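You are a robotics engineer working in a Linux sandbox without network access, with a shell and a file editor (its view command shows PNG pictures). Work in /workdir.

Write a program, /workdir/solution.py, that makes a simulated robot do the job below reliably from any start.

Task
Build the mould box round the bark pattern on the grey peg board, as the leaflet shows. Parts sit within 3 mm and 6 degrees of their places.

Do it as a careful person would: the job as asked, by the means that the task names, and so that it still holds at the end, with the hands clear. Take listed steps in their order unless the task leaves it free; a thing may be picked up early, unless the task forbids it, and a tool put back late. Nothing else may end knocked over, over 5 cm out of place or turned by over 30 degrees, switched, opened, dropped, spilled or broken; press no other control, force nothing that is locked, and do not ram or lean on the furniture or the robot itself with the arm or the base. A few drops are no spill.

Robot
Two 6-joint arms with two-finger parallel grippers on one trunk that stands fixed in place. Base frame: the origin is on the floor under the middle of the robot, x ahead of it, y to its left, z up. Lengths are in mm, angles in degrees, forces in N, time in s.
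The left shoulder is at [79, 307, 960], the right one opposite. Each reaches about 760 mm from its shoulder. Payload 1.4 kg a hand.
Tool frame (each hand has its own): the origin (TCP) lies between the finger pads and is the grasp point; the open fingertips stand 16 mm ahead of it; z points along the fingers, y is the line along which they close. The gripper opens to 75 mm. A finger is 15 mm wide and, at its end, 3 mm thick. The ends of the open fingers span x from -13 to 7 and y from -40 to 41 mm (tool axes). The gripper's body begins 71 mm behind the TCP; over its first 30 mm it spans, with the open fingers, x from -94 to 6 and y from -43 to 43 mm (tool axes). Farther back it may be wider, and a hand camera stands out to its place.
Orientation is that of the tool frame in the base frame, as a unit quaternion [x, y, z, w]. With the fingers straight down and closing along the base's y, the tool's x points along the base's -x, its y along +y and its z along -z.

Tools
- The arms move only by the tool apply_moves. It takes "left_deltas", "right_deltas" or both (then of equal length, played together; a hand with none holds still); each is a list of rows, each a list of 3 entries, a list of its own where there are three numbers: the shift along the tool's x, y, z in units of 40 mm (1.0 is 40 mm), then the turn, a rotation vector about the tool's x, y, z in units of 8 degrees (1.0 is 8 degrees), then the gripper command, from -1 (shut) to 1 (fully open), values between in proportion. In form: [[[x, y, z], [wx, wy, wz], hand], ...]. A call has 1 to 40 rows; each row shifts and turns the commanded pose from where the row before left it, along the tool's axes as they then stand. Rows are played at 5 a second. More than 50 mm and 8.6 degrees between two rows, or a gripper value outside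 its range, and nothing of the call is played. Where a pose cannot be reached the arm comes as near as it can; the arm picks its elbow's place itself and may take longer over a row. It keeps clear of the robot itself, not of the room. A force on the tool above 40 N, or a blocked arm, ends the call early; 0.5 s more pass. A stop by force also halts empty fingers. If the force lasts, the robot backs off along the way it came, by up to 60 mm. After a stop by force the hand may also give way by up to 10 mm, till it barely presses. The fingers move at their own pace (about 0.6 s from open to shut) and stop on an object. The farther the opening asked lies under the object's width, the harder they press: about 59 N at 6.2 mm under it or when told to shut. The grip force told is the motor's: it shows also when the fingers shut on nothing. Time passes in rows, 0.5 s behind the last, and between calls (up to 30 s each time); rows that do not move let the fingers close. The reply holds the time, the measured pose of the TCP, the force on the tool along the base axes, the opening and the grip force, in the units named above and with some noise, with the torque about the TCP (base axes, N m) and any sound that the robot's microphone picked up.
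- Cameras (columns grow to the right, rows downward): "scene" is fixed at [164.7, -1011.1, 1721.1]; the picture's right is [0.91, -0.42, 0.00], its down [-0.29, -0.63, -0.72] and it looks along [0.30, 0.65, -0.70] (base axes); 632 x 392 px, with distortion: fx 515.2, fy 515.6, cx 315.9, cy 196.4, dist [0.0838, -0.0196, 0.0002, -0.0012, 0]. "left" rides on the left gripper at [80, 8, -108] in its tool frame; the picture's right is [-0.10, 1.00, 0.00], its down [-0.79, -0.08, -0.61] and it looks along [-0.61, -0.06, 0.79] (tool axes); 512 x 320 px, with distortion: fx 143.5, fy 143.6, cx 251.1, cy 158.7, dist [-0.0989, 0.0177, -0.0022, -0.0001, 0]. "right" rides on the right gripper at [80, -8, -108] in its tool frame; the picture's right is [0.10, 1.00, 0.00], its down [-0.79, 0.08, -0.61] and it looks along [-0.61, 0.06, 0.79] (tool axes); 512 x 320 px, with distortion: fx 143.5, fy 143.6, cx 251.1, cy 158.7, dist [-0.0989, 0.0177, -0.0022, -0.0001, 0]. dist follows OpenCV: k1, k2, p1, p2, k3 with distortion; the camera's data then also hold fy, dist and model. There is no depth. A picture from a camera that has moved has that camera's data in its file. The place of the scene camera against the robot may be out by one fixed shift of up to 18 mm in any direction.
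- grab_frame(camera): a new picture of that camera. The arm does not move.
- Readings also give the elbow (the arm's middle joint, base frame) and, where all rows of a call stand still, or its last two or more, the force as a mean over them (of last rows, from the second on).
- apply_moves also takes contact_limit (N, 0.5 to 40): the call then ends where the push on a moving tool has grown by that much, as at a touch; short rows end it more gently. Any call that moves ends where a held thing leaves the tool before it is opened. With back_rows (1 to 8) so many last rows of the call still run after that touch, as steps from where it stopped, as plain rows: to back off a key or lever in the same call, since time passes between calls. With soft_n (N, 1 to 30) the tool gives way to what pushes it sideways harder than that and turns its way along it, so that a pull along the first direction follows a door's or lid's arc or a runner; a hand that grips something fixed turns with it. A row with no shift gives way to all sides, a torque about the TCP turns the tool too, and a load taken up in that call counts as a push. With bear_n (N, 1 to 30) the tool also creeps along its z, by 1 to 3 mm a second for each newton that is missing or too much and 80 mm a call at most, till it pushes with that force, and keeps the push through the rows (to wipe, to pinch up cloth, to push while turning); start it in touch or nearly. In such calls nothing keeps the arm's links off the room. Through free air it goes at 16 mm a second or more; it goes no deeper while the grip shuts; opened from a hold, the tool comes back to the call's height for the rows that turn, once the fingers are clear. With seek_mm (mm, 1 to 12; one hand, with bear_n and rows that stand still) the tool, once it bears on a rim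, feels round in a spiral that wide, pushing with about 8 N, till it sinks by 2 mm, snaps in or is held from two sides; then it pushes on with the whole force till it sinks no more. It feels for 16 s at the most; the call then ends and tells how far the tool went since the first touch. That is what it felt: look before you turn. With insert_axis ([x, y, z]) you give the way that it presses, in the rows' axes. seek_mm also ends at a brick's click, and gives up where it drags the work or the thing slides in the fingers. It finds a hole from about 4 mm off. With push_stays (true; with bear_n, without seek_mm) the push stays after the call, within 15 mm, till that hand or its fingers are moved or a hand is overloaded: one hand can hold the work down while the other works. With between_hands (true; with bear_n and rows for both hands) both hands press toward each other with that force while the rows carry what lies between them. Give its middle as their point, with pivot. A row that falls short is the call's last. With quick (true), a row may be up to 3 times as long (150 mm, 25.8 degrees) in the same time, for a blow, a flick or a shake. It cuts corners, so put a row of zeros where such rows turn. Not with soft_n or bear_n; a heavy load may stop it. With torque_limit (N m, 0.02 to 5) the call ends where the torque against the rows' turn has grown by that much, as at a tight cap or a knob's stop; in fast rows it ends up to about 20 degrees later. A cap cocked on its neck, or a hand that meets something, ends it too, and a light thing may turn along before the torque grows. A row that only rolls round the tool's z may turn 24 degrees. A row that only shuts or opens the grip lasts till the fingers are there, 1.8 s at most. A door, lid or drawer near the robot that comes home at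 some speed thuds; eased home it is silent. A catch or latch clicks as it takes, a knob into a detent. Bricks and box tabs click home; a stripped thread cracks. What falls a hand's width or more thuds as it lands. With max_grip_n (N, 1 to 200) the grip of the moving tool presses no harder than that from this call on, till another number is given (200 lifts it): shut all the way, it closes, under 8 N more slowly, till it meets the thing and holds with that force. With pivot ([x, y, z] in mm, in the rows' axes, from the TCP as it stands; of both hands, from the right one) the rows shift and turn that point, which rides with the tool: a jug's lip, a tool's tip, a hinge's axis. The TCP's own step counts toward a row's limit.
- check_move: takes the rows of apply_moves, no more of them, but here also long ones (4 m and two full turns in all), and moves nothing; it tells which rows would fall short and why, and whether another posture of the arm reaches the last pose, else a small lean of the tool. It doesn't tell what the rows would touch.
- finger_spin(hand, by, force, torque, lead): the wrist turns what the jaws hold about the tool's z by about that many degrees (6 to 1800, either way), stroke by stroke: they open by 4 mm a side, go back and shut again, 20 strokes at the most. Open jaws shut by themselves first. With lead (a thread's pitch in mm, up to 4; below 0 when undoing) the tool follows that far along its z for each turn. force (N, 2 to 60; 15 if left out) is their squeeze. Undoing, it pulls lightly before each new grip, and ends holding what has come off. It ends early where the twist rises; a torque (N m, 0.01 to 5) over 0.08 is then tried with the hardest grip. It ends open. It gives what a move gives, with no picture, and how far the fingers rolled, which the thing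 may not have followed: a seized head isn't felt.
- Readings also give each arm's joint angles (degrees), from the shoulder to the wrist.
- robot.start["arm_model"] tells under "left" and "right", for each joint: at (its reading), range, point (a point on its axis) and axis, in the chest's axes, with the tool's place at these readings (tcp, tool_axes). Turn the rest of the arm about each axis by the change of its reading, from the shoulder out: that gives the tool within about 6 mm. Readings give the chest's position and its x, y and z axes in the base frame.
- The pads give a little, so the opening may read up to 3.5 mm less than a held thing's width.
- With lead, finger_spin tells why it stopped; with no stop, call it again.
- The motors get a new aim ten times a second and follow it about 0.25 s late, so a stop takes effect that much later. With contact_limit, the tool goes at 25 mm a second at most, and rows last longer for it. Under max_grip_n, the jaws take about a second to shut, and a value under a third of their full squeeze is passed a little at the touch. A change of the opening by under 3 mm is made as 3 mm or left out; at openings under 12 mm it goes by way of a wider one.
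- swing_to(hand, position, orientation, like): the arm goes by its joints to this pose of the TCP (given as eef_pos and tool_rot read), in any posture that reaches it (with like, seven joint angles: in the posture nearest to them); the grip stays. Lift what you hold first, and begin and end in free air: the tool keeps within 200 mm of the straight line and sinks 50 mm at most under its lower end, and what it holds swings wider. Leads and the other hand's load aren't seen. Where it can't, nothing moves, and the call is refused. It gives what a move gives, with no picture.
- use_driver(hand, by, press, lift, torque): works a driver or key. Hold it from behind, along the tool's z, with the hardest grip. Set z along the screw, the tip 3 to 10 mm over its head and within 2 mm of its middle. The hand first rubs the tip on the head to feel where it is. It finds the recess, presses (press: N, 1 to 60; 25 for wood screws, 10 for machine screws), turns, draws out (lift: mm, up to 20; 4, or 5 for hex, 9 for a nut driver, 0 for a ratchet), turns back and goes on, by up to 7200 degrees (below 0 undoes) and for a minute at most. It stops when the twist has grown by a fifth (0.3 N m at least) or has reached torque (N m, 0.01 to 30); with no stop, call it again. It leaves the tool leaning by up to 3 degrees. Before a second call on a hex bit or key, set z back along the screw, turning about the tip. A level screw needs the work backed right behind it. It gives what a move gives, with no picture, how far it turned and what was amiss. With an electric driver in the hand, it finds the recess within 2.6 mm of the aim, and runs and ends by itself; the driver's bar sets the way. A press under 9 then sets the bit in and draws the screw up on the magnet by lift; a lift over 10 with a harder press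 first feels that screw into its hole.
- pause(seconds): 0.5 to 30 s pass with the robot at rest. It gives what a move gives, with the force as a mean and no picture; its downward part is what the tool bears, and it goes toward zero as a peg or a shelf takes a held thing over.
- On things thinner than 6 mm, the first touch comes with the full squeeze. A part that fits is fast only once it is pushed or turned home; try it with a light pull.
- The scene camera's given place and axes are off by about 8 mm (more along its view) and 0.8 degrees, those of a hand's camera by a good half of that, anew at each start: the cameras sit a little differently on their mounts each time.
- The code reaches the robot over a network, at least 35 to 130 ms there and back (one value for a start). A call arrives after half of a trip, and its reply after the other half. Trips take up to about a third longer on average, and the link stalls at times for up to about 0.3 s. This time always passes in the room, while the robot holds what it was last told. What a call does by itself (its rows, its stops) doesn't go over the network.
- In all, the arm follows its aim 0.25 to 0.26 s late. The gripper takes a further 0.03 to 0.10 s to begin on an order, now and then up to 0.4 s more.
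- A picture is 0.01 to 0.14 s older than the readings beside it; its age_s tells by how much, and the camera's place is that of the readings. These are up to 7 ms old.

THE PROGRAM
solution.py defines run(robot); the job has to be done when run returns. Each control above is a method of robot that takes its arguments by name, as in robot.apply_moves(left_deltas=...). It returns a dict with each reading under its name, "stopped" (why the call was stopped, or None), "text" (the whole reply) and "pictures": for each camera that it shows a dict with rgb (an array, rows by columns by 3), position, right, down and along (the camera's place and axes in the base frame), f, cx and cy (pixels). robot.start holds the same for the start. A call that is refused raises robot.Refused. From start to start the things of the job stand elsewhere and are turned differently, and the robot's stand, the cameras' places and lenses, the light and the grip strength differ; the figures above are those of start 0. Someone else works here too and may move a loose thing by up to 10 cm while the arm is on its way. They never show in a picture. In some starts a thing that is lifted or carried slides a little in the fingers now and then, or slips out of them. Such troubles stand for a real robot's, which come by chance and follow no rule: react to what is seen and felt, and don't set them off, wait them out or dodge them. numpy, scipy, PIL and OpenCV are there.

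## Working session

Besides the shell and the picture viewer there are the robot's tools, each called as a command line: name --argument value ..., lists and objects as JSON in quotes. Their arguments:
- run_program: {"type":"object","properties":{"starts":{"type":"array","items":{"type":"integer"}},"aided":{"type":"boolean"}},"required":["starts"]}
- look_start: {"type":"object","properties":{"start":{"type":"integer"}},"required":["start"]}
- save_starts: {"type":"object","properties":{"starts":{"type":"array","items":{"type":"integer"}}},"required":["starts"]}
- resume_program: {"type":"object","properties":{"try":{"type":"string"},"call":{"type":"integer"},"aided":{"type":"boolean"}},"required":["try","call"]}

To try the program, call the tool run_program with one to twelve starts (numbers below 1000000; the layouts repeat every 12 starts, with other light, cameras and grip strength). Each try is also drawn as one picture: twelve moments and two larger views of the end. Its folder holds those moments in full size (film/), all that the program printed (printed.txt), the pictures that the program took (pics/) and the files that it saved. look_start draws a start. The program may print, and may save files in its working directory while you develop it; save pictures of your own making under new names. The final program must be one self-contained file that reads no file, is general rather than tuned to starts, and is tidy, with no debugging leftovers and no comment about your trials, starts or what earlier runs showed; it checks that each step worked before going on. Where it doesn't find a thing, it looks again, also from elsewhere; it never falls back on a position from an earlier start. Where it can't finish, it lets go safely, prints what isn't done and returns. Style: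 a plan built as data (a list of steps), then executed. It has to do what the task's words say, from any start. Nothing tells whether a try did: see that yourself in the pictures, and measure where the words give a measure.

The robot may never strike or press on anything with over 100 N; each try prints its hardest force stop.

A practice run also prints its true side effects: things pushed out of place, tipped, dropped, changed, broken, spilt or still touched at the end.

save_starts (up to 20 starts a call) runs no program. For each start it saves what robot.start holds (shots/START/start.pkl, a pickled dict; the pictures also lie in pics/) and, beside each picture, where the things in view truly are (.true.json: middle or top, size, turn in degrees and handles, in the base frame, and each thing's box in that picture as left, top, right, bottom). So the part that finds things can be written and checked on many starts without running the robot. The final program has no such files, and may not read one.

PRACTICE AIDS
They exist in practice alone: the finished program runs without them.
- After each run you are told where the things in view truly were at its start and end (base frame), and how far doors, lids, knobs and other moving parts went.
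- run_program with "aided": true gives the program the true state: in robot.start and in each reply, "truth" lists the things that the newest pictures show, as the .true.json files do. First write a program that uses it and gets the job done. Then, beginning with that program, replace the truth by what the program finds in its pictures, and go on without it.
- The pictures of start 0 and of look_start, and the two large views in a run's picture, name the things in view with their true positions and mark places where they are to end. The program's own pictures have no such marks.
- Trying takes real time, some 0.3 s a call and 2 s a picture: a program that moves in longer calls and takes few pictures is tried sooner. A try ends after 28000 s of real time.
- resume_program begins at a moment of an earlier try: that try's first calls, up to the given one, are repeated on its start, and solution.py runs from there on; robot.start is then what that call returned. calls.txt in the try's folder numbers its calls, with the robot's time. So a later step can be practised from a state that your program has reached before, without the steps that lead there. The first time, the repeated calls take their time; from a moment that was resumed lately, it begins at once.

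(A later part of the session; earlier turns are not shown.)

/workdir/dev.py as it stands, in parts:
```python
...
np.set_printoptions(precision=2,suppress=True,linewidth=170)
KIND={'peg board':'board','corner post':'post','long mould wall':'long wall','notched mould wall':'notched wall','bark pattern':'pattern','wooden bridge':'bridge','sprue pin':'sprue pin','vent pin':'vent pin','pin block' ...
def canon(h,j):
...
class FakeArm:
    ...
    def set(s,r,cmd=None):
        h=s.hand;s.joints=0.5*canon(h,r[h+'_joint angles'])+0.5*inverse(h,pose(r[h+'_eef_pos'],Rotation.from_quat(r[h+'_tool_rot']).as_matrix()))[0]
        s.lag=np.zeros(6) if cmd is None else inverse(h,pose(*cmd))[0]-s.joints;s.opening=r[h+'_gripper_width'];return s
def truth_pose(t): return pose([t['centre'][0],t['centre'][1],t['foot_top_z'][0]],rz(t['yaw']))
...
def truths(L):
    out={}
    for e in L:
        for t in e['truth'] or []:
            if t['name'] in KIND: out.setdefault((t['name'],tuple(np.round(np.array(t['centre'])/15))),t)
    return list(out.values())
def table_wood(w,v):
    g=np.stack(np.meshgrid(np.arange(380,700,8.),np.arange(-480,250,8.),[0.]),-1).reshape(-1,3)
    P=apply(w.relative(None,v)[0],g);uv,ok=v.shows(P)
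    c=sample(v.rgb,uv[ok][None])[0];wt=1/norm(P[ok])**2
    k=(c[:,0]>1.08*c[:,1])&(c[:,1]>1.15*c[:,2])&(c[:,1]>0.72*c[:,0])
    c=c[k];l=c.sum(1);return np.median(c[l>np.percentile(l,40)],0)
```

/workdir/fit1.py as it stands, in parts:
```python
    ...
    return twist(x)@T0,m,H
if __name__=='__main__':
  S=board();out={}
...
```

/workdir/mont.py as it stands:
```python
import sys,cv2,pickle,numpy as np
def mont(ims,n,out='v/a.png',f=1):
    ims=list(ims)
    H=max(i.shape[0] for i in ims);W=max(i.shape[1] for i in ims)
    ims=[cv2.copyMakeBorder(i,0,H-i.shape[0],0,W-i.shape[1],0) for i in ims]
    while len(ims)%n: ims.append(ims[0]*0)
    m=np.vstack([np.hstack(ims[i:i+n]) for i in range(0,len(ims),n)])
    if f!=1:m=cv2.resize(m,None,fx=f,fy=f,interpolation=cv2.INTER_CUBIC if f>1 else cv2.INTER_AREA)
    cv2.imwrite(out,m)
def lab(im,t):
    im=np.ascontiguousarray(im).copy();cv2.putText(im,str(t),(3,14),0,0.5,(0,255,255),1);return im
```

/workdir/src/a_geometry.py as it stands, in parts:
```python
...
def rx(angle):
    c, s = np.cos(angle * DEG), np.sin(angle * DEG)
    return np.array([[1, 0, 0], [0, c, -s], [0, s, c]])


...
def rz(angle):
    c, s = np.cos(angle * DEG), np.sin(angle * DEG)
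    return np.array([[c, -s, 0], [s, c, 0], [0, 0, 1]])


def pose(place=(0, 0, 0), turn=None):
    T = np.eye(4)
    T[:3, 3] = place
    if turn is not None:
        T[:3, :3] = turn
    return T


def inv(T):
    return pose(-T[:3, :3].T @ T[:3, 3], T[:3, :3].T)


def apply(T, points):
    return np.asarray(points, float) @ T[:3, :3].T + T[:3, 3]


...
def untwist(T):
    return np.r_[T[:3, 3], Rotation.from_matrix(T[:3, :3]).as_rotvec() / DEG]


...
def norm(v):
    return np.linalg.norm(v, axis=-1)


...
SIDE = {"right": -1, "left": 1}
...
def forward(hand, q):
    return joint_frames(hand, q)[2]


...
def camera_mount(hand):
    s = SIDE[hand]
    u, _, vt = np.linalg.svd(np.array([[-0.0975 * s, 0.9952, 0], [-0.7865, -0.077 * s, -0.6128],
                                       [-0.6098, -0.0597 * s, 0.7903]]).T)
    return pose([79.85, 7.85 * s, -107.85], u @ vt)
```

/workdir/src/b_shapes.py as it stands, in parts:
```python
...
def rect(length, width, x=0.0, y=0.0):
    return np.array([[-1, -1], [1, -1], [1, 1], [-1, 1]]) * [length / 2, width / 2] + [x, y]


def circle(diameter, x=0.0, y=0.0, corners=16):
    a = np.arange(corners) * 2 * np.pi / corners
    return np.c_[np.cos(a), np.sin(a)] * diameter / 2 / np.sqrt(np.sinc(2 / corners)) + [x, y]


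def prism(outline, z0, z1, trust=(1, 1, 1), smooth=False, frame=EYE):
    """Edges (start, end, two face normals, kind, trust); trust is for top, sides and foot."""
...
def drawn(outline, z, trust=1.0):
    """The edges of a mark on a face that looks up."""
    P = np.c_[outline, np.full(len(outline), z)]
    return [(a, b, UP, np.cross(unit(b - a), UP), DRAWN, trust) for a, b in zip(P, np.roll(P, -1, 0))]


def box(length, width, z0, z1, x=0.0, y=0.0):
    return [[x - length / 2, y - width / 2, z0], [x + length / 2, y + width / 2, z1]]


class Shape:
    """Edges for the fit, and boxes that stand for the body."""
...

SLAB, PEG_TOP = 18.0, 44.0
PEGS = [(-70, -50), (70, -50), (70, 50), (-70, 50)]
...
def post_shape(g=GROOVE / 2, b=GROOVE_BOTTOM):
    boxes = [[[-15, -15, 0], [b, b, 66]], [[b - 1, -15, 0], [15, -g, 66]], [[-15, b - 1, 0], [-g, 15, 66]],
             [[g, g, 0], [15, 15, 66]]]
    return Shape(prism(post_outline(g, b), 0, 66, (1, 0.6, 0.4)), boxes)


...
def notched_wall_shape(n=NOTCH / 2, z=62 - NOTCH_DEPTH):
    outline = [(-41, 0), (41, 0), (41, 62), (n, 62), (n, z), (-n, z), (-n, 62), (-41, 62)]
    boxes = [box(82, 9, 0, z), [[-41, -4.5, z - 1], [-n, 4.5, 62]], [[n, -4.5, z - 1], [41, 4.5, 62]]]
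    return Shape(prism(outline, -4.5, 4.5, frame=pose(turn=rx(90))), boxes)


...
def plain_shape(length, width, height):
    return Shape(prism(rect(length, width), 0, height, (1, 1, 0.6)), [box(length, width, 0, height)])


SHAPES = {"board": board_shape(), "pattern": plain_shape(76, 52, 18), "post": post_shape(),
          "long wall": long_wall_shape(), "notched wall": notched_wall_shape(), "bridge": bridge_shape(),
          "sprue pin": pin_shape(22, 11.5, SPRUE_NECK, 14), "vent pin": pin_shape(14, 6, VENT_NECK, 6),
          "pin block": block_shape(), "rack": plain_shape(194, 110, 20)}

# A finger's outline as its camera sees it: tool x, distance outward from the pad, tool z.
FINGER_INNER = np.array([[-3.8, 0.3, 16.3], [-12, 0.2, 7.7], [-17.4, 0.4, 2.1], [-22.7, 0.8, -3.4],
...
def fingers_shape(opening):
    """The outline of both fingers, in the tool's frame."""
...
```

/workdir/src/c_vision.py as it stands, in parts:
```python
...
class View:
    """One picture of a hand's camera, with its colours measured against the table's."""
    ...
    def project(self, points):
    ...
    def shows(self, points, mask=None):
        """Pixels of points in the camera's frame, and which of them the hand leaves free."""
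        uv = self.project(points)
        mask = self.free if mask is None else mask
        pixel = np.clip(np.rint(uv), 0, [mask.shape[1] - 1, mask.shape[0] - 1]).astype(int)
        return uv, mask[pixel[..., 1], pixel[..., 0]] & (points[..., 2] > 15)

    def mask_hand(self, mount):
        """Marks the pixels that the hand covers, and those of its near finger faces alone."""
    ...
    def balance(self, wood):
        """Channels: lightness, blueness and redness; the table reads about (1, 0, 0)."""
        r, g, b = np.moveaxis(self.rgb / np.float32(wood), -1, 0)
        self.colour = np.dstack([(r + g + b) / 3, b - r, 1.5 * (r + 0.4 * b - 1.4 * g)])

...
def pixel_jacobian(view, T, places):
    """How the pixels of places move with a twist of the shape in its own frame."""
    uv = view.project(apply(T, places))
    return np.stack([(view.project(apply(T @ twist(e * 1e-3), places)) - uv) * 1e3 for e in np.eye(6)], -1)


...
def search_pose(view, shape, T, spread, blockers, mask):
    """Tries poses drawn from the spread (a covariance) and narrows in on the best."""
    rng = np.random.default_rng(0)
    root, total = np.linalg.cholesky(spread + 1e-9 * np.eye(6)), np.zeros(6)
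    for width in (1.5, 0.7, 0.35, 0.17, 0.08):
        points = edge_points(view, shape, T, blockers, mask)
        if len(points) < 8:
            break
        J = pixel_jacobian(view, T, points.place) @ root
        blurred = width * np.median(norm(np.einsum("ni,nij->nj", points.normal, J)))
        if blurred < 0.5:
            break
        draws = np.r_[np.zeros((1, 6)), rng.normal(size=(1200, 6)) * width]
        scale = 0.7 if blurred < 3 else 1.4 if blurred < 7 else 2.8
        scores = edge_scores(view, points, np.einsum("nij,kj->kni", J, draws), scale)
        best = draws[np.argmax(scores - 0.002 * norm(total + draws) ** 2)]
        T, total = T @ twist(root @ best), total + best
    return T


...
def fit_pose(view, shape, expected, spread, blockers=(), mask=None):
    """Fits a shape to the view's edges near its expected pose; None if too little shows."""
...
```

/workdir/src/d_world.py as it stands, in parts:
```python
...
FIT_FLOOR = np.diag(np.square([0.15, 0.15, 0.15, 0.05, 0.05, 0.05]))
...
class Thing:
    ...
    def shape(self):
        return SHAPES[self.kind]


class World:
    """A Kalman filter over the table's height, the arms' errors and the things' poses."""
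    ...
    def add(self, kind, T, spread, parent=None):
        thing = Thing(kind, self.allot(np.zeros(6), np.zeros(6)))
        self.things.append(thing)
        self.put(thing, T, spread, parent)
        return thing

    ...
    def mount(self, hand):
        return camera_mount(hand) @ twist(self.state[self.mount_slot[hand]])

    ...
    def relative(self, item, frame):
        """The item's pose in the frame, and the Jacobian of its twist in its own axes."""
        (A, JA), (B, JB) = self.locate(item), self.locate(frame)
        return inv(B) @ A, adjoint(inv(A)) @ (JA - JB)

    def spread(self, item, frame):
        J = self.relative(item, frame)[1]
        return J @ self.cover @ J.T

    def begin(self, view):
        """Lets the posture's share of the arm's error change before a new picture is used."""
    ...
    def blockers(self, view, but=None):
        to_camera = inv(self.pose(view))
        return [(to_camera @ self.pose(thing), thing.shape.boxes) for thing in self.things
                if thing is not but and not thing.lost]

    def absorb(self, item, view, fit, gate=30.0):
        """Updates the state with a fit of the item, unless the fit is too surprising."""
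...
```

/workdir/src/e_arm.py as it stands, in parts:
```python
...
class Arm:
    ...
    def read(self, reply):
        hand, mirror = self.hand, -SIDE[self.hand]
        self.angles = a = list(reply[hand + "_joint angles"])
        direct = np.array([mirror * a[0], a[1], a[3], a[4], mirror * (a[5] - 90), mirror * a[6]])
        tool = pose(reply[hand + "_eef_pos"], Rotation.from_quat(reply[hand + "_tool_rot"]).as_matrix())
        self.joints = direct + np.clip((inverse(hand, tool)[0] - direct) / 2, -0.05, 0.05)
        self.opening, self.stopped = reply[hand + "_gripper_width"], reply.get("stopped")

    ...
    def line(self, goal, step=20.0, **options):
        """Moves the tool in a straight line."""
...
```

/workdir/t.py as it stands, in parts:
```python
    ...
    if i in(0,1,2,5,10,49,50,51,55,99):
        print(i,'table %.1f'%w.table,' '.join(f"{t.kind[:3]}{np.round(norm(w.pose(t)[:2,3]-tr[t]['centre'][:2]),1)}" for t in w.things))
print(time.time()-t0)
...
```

```bash
cd /workdir && cat >> dev.py <<'E'
def plot(series,w=520,h=200,lim=None,title=''):
    im=np.full((h,w,3),255,np.uint8);allv=np.concatenate([np.asarray(s,float) for s in series]);lo,hi=lim or (allv.min(),allv.max())
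    Y=lambda v:int(h-8-(v-lo)/(hi-lo+1e-9)*(h-16))
    if lo<0<hi: cv2.line(im,(0,Y(0)),(w,Y(0)),(180,180,180),1)
    for s,c in zip(series,[(200,0,0),(0,0,220),(0,150,0),(150,0,150),(0,150,150),(0,0,0)]):
        P=np.array([[int(4+i*(w-8)/max(len(s)-1,1)),Y(v)] for i,v in enumerate(s)],np.int32);cv2.polylines(im,[P],False,c,1,cv2.LINE_AA)
    cv2.putText(im,'%s [%.2f,%.2f]'%(title,lo,hi),(3,12),0,0.4,(0,0,0),1);cv2.rectangle(im,(0,0),(w-1,h-1),(0,0,0));return im
E
cat > t2.py <<'E'
from dev import *
ims=[]
for j in range(6):
  for s,k in((1,0),(4,1),(9,0)):
    S=np.array(pickle.load(open(f'runs/011_start{s}/steps.pkl','rb')));S=S[86*k:86*k+86];S=S-S[0,1]
    ims.append(plot([S[:,0,j],S[:,1,j],S[:,0,j]-S[:,1,j]],title=f'J{j+1} s{s}'))
mont(ims,3)
E
python3 t2.py
```

```text
(no output)
```

View /workdir/v/a.png

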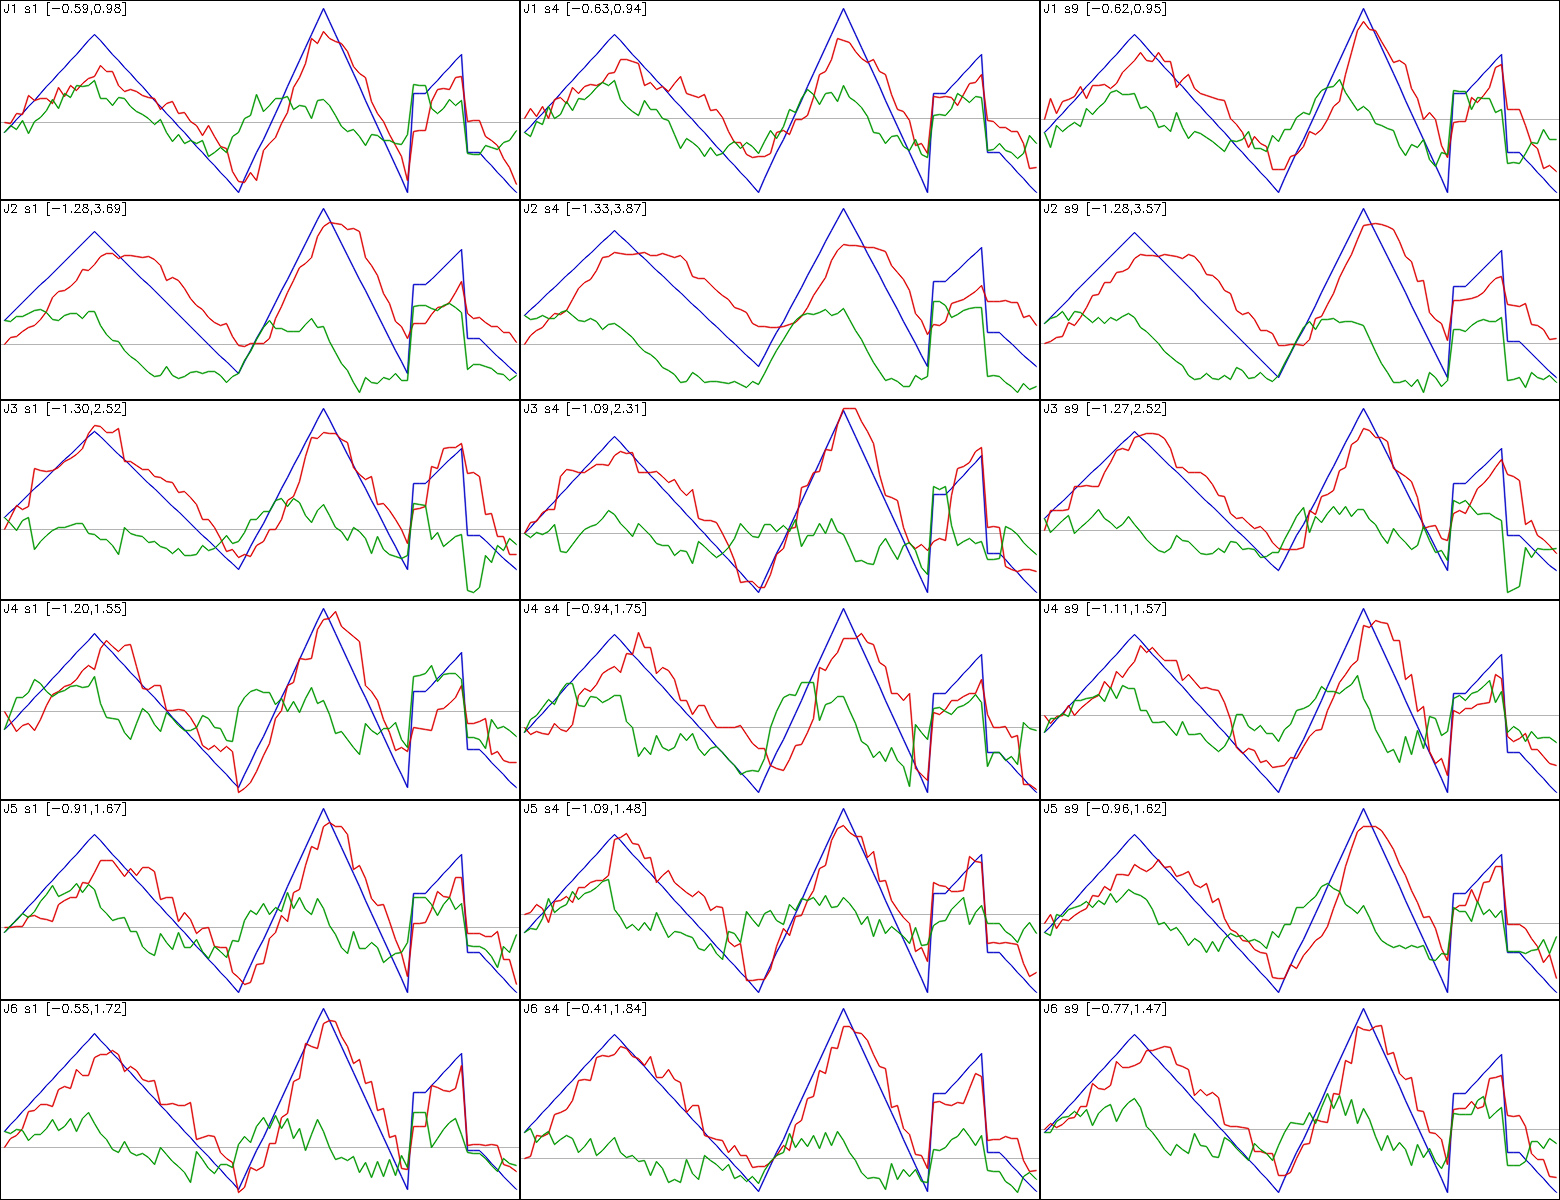

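```bash
cd /workdir && cat > t2.py <<'E'
from dev import *
for s in (1,4,9):
  for k in (0,1):
    S=np.array(pickle.load(open(f'runs/011_start{s}/steps.pkl','rb')));S=S[86*k:86*k+86]
    idx=list(range(6,16))+list(range(28,40))+list(range(46,54))+list(range(60,68))
    dq=np.array([(S[i,1]-S[i-1,1])-(S[i,0]-S[i-1,0]) for i in idx])
    P=np.array([untwist(inv(forward('right',S[i,1]))@forward('right',S[i,1]+d)) for i,d in zip(idx,dq)])
    R=forward('right',S[0,1])[:3,:3];yaw=rz(S[0,1][0])
    print(s,k,'dq',dq.std(0),'tcp rad/tan/z',(P[:,:3]@R.T@yaw).std(0),'rot',P[:,3:].std(0),'c23 %.2f c34 %.2f c15 %.2f'%(np.corrcoef(dq.T)[1,2],np.corrcoef(dq.T)[2,3],np.corrcoef(dq.T)[0,4]))
E
python3 t2.py; tail -3 runs/011_start1/calls.txt
```

```text
1 0 dq [0.07 0.13 0.15 0.16 0.14 0.16] tcp rad/tan/z [0.94 0.38 0.98] rot [0.13 0.26 0.17] c23 -0.44 c34 -0.16 c15 0.65
1 1 dq [0.07 0.14 0.17 0.22 0.14 0.14] tcp rad/tan/z [0.89 0.51 1.72] rot [0.12 0.3  0.14] c23 -0.41 c34 -0.37 c15 0.71
4 0 dq [0.08 0.17 0.19 0.16 0.15 0.18] tcp rad/tan/z [0.87 0.47 1.18] rot [0.13 0.25 0.16] c23 -0.44 c34 -0.49 c15 0.64
4 1 dq [0.07 0.13 0.2  0.22 0.16 0.13] tcp rad/tan/z [0.86 0.61 1.46] rot [0.14 0.26 0.15] c23 -0.50 c34 -0.47 c15 0.47
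9 0 dq [0.07 0.16 0.15 0.18 0.1  0.15] tcp rad/tan/z [1.02 0.46 1.28] rot [0.09 0.31 0.17] c23 -0.31 c34 -0.21 c15 0.53
9 1 dq [0.07 0.14 0.17 0.24 0.17 0.13] tcp rad/tan/z [1.   0.49 1.86] rot [0.14 0.34 0.15] c23 -0.25 c34 -0.28 c15 0.70
229 226.2 s apply_moves
230 226.9 s swing_to
231 227.7 s apply_moves
```

```bash
cd /workdir && cat > cal.py <<'E'
from dev import *
def s_board(foot=4,slab=22,peg=10,top=44,px=70,py=50,L=210,W=170,ax=20,ay=0,bx=-20,by=0,pd=5,ph=30):
    edges,boxes=prism(rect(L,W),foot,slab,(1,1,0.5)),[box(L,W,foot,slab)]
    for x,y in PEGS:
        x,y=np.sign(x)*px,np.sign(y)*py
        edges+=prism(rect(peg,peg,x,y),slab,top,(0.4,0.6,0.3));boxes.append(box(peg,peg,slab,top,x,y))
    for x,y in((ax,ay),(bx,by)): edges+=prism(circle(pd,x,y,8),slab,ph,(0.2,0.2,0.1),smooth=True);boxes.append(box(pd*.8,pd*.8,slab,ph,x,y))
    return Shape(edges,boxes)
def s_post(g=5.25,b=7.5,c=13,h=15,H=66):
    o=[(-c,-h),(h,-h),(h,-g),(b,-g),(b,g),(h,g),(h,h),(g,h),(g,b),(-g,b),(-g,h),(-h,h),(-h,-c)]
    return Shape(prism(o,0,H,(1,0.6,0.4)),post_shape(g,b).boxes)
def s_long(L=122,t=9,H=62): return Shape(prism(rect(L,t),0,H,(1,1,0.5)),[box(L,t,0,H)])
def s_notched(n=12.5,z=52,L=41,t=4.5,H=62):
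    o=[(-L,0),(L,0),(L,H),(n,H),(n,z),(-n,z),(-n,H),(-L,H)]
    return Shape(prism(o,-t,t,frame=pose(turn=rx(90))),notched_wall_shape(n,z).boxes)
def s_bridge(sprue=-22,vent=24,wide=13,narrow=7.5,lug=5,L=164,W=24,H=20,ring=21):
    return Shape(prism(rect(L,W),lug,H,(1,1,0.6))+drawn(circle(wide,sprue),H,1.5)+drawn(circle(narrow,vent),H,1.5)+drawn(circle(ring,sprue),H,1),[box(L,W,lug,H)])
def s_pin(head,shaft,neck,H,taper):
    return Shape(prism(circle(head),neck,H,smooth=True)+prism(circle(shaft),taper,neck,(0,1,0),smooth=True),[box(head*.85,head*.85,neck,H),box(shaft*.85,shaft*.85,0,neck+1)])
def s_sprue(head=22,shaft=11.5,neck=51,H=68): return s_pin(head,shaft,neck,H,14)
def s_vent(head=14,shaft=6,neck=51,H=68): return s_pin(head,shaft,neck,H,6)
def s_pattern(L=76,W=52,H=13): return plain_shape(L,W,H)
def s_rack(L=194,W=110,H=20): return plain_shape(L,W,H)
def s_block(L=120,W=50,H=36): return plain_shape(L,W,H)
F={'board':s_board,'post':s_post,'long wall':s_long,'notched wall':s_notched,'bridge':s_bridge,'sprue pin':s_sprue,'vent pin':s_vent,'pattern':s_pattern,'rack':s_rack,'pin block':s_block}
TH={k:np.array(f.__defaults__,float) for k,f in F.items()}
def load(path):
    L=pickle.load(open(path,'rb'));out=[]
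    for e in L:
        a=FakeArm(e['h'])
        if 'read' in e: a.set(e['read'],e['cmd'])
        else: a.joints,a.lag,a.opening=e['joints'],e['lag'],e['opening']
        out.append((a,e['pic']))
    return L,out
def replay(V,T,passes=2):
    w=World();tr={}
    for t in T: tr[w.add(KIND[t['name']],truth_pose(t),[.5,.5,.05,.05,.05,.5])]=t
    fits=[];n={h:0 for h in SIDE}
    for p in range(passes):
      for a,pic in V:
        h=a.hand;v=View(pic,a);w.begin(v);v.mask_hand(w.mount(h));v.balance(table_wood(w,v));n[h]+=1
        if n[h]<4:
            f=fit_pose(v,fingers_shape(a.opening),w.relative(a,v)[0],w.spread(a,v),mask=np.ones_like(v.free));w.absorb(a,v,f,1e9);v.mask_hand(w.mount(h))
        got=[]
        for th in sorted(w.things,key=lambda t:-np.prod(t.shape.high-t.shape.low)):
            T=w.relative(th,v)[0]
            if norm(apply(T,th.shape.middle))>330 or not v.shows(apply(T,th.shape.middle))[1] and th.kind!='board':continue
            f=fit_pose(v,th.shape,T,w.spread(th,v),w.blockers(v,th))
            if f is not None and f.support>0.45 and w.absorb(th,v,f,60): got.append((th,f))
        if p==passes-1: fits+=[(th.kind,v,f,w.relative(th,v)[0],w.spread(th,v)) for th,f in got]
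    return w,fits,tr
if __name__=='__main__':
  D=[]
  for p in('007_start3','007_start19','010_start0','011_start1','011_start4','011_start9','006_start10'):
    L,V=load(f'runs/{p}/log.pkl');T=truths(L)
    if not T:
        T=truths([{'truth':json.load(open(f))['things']} for f in glob.glob('shots/10/pics/*.true.json')])
    D.append((p,V[::3] if len(V)>50 else V,T))
  for it in range(3):
    for k in F: SHAPES[k]=F[k](*TH[k])
    fits=[]
    for p,V,T in D:
        w,f,tr=replay(V,T);fits+=f
        if it==2: print(p,'table %.1f'%w.table,len(f),'err',np.median([norm(w.pose(t)[:2,3]-tr[t]['centre'][:2]) for t in w.things]).round(2))
    for k in F:
        m=len(TH[k]);A=np.eye(m)/9;b=np.zeros(m);S0=SHAPES[k];SS=[F[k](*(TH[k]+0.01*e)) for e in np.eye(m)];sup=[]
        for kk,v,f,T,C in fits:
            if kk!=k:continue
            P=f.points;fr=norm(P.place-S0.start[P.edge])/norm(S0.end-S0.start)[P.edge];uv=v.project(apply(f.pose,P.place));sup.append(f.support)
            Jt=np.stack([((v.project(apply(f.pose,S.start[P.edge]+fr[:,None]*(S.end-S.start)[P.edge]))-uv)*P.normal).sum(1)*100 for S in SS],1)
            Jp=np.einsum('ni,nij->nj',P.normal,pixel_jacobian(v,f.pose,P.place));W=f.weights*P.trust/(0.09+0.0625*np.bincount(P.edge)[P.edge]/2)
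            r=f.errors+Jp@untwist(inv(f.pose)@T);Pi=np.linalg.inv(3*C+FIT_FLOOR)
            App=Jp.T@(W[:,None]*Jp)+Pi;Apt=Jp.T@(W[:,None]*Jt)
            A+=Jt.T@(W[:,None]*Jt)-Apt.T@np.linalg.solve(App,Apt);b+=Jt.T@(W*r)-Apt.T@np.linalg.solve(App,Jp.T@(W*r))
        TH[k]-=np.linalg.solve(A,b)*1.2
        if it!=1: print(k,len(sup),'sup',np.percentile(sup,[10,50]),' '.join('%s=%.2f(%.2f)'%x for x in zip(F[k].__code__.co_varnames,TH[k],np.sqrt(np.diag(np.linalg.inv(A))))))
  pickle.dump(TH,open('th.pkl','wb'))
E
time python3 cal.py
```

```text
board 82 sup [0.63 0.73] foot=3.63(0.12) slab=21.88(0.06) peg=9.60(0.03) top=43.72(0.06) px=70.15(0.03) py=50.06(0.03) L=209.93(0.07) W=169.63(0.06) ax=20.30(0.14) ay=0.07(0.13) bx=-20.40(0.14) by=0.11(0.12) pd=4.87(0.13) ph=29.54(0.16)
post 110 sup [0.53 0.63] g=5.00(0.01) b=7.91(0.03) c=12.77(0.06) h=14.96(0.01) H=66.03(0.04)
long wall 36 sup [0.72 0.82] L=122.15(0.11) t=8.98(0.04) H=62.06(0.08)
notched wall 49 sup [0.56 0.71] n=12.52(0.04) z=52.89(0.11) L=41.07(0.04) t=4.52(0.02) H=62.03(0.06)
bridge 11 sup [0.54 0.64] sprue=-22.15(0.08) vent=24.34(0.09) wide=12.36(0.05) narrow=6.48(0.08) lug=5.66(0.21) L=164.38(0.23) W=23.99(0.09) H=20.13(0.14) ring=20.82(0.05)
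sprue pin 21 sup [0.65 0.76] head=21.24(0.08) shaft=10.99(0.14) neck=50.77(0.10) H=67.72(0.09)
vent pin 13 sup [0.58 0.73] head=13.50(0.06) shaft=5.68(0.29) neck=50.89(0.14) H=67.88(0.12)
pattern 13 sup [0.6  0.72] L=76.06(0.13) W=52.02(0.11) H=13.28(0.13)
rack 8 sup [0.6  0.65] L=194.25(0.33) W=109.48(0.20) H=19.27(0.27)
pin block 11 sup [0.7  0.84] L=120.08(0.16) W=49.90(0.13) H=35.84(0.13)
007_start3 table 734.6 87 err 0.8
007_start19 table 740.3 89 err 0.43
010_start0 table 739.8 24 err 0.28
011_start1 table 738.8 22 err 0.14
011_start4 table 740.9 19 err 0.39
011_start9 table 736.8 32 err 0.54
006_start10 table 739.6 83 err 1.17
board 82 sup [0.65 0.75] foot=3.42(0.12) slab=21.74(0.06) peg=9.27(0.03) top=43.34(0.06) px=70.25(0.03) py=50.06(0.03) L=209.71(0.07) W=169.33(0.06) ax=20.95(0.13) ay=0.18(0.12) bx=-21.01(0.11) by=0.24(0.11) pd=4.52(0.12) ph=29.17(0.15)
post 110 sup [0.54 0.67] g=4.94(0.01) b=8.05(0.02) c=12.55(0.05) h=14.93(0.01) H=65.92(0.04)
long wall 36 sup [0.72 0.81] L=122.21(0.11) t=8.97(0.04) H=62.03(0.08)
notched wall 49 sup [0.64 0.77] n=12.68(0.04) z=54.01(0.07) L=41.13(0.04) t=4.54(0.01) H=61.95(0.06)
bridge 11 sup [0.64 0.7 ] sprue=-22.21(0.07) vent=24.03(0.08) wide=12.26(0.05) narrow=6.43(0.05) lug=6.30(0.21) L=164.52(0.21) W=24.02(0.08) H=20.35(0.14) ring=20.75(0.05)
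sprue pin 22 sup [0.68 0.82] head=21.08(0.07) shaft=10.90(0.13) neck=50.49(0.10) H=67.43(0.09)
vent pin 13 sup [0.68 0.78] head=13.34(0.05) shaft=5.48(0.27) neck=50.84(0.14) H=67.80(0.12)
pattern 14 sup [0.59 0.73] L=76.11(0.12) W=52.00(0.11) H=13.42(0.13)
rack 8 sup [0.64 0.68] L=194.26(0.33) W=109.36(0.20) H=19.05(0.26)
pin block 11 sup [0.69 0.84] L=120.01(0.16) W=49.85(0.13) H=35.71(0.13)
real	1m9.178s
user	2m13.553s
sys	0m1.771s
```

```bash
cd /workdir && python3 - <<'E'
s=open('src/b_shapes.py').read()
a=s.index('SLAB, PEG_TOP');b=s.index("# A finger's outline")
s=s[:a]+'''BOARD_TOP, NOTCH_BOTTOM, LUG, PIN_NECK = 22.0, 54.0, 6.0, 51.0
PEGS = [(-70, -50), (70, -50), (70, 50), (-70, 50)]
SPRUE_HOLE, VENT_HOLE = -22.0, 24.0


def board_shape():
    edges, boxes = prism(rect(210, 169.6), 3.6, BOARD_TOP, (1, 1, 0.5)), [box(210, 170, 3.6, BOARD_TOP)]
    for x, y in PEGS:
        edges += prism(rect(9.5, 9.5, x, y), BOARD_TOP, 43.6, (0.4, 0.6, 0.3))
        boxes.append(box(10, 10, BOARD_TOP, 44, x, y))
    return Shape(edges, boxes)


def post_shape():
    """The grooves open toward +x and +y."""
    outline = [(-12.6, -15), (15, -15), (15, -5), (8, -5), (8, 5), (15, 5), (15, 15), (5, 15), (5, 8), (-5, 8),
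               (-5, 15), (-15, 15), (-15, -12.6)]
    boxes = [[[-14.5, -14.5, 0], [8, 8, 66]], [[-12, -15, 0], [15, -5, 66]], [[-15, -12, 0], [-5, 15, 66]],
             [[5, 5, 0], [15, 15, 66]]]
    return Shape(prism(outline, 0, 66, (1, 0.6, 0.4)), boxes)


def notched_wall_shape():
    n, z = 12.6, NOTCH_BOTTOM
    outline = [(-41, 0), (41, 0), (41, 62), (n, 62), (n, z), (-n, z), (-n, 62), (-41, 62)]
    boxes = [box(82, 9, 0, z), [[-41, -4.5, z - 1], [-n, 4.5, 62]], [[n, -4.5, z - 1], [41, 4.5, 62]]]
    return Shape(prism(outline, -4.5, 4.5, frame=pose(turn=rx(90))), boxes)


def bridge_shape():
    edges = prism(rect(164, 24), LUG, 20, (1, 1, 0.6)) + drawn(circle(20.8, SPRUE_HOLE), 20)
    edges += drawn(circle(12.3, SPRUE_HOLE), 20, 1.5) + drawn(circle(6.4, VENT_HOLE), 20, 1.5)
    return Shape(edges, [box(164, 24, LUG, 20), box(6, 20, 0, LUG, -79), box(6, 20, 0, LUG, 79)])


def pin_shape(head, shaft, taper):
    edges = prism(circle(head), PIN_NECK, 68, smooth=True)
    edges += prism(circle(shaft), taper, PIN_NECK, (0, 1, 0), smooth=True)
    return Shape(edges, [box(head * 0.7, head * 0.7, PIN_NECK, 68), box(shaft * 0.7, shaft * 0.7, 0, PIN_NECK + 1)])


def plain_shape(length, width, height):
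    return Shape(prism(rect(length, width), 0, height, (1, 1, 0.6)), [box(length, width, 0, height)])


SHAPES = {"board": board_shape(), "pattern": plain_shape(76, 52, 13.4), "post": post_shape(),
          "long wall": plain_shape(122, 9, 62), "notched wall": notched_wall_shape(), "bridge": bridge_shape(),
          "sprue pin": pin_shape(21.3, 11, 14), "vent pin": pin_shape(13.5, 5.5, 6),
          "pin block": plain_shape(120, 50, 36), "rack": plain_shape(194, 110, 19.5)}

'''+s[b:]
open('src/b_shapes.py','w').write(s)
E
cat > t2.py <<'E'
from dev import *
L=pickle.load(open('runs/008_start2/log.pkl','rb'))
ims=[]
for e in L[12:17]:
    im=e['pic']['rgb'][20:260,120:400,::-1].astype(float);im=(255*np.clip(im/np.percentile(im,97),0,1)**0.55).astype(np.uint8)
    im=cv2.resize(im,None,fx=2,fy=2,interpolation=cv2.INTER_CUBIC)
    v=View(e['pic'],FakeArm('left').set(e['read']));C=forward('left',v.joints)@camera_mount('left');T=inv(C)@forward('right',FakeArm('right').set(e['read']).joints)
    for p,c in (([0,0,0],(0,0,255)),([80,-8,-108],(0,255,0)),([-94,0,-71],(255,0,0)),([6,0,-71],(255,0,0)),([-44,0,-166],(255,0,255)),([110,-8,-108],(0,255,255)),([80,-8,-138],(255,255,0))):
        cv2.circle(im,tuple(((v.project(apply(T,p))-[120,20])*2).astype(int).tolist()),3,c,-1)
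    ims.append(im)
mont(ims,3)
E
python3 t2.py
```

```text
(no output)
```

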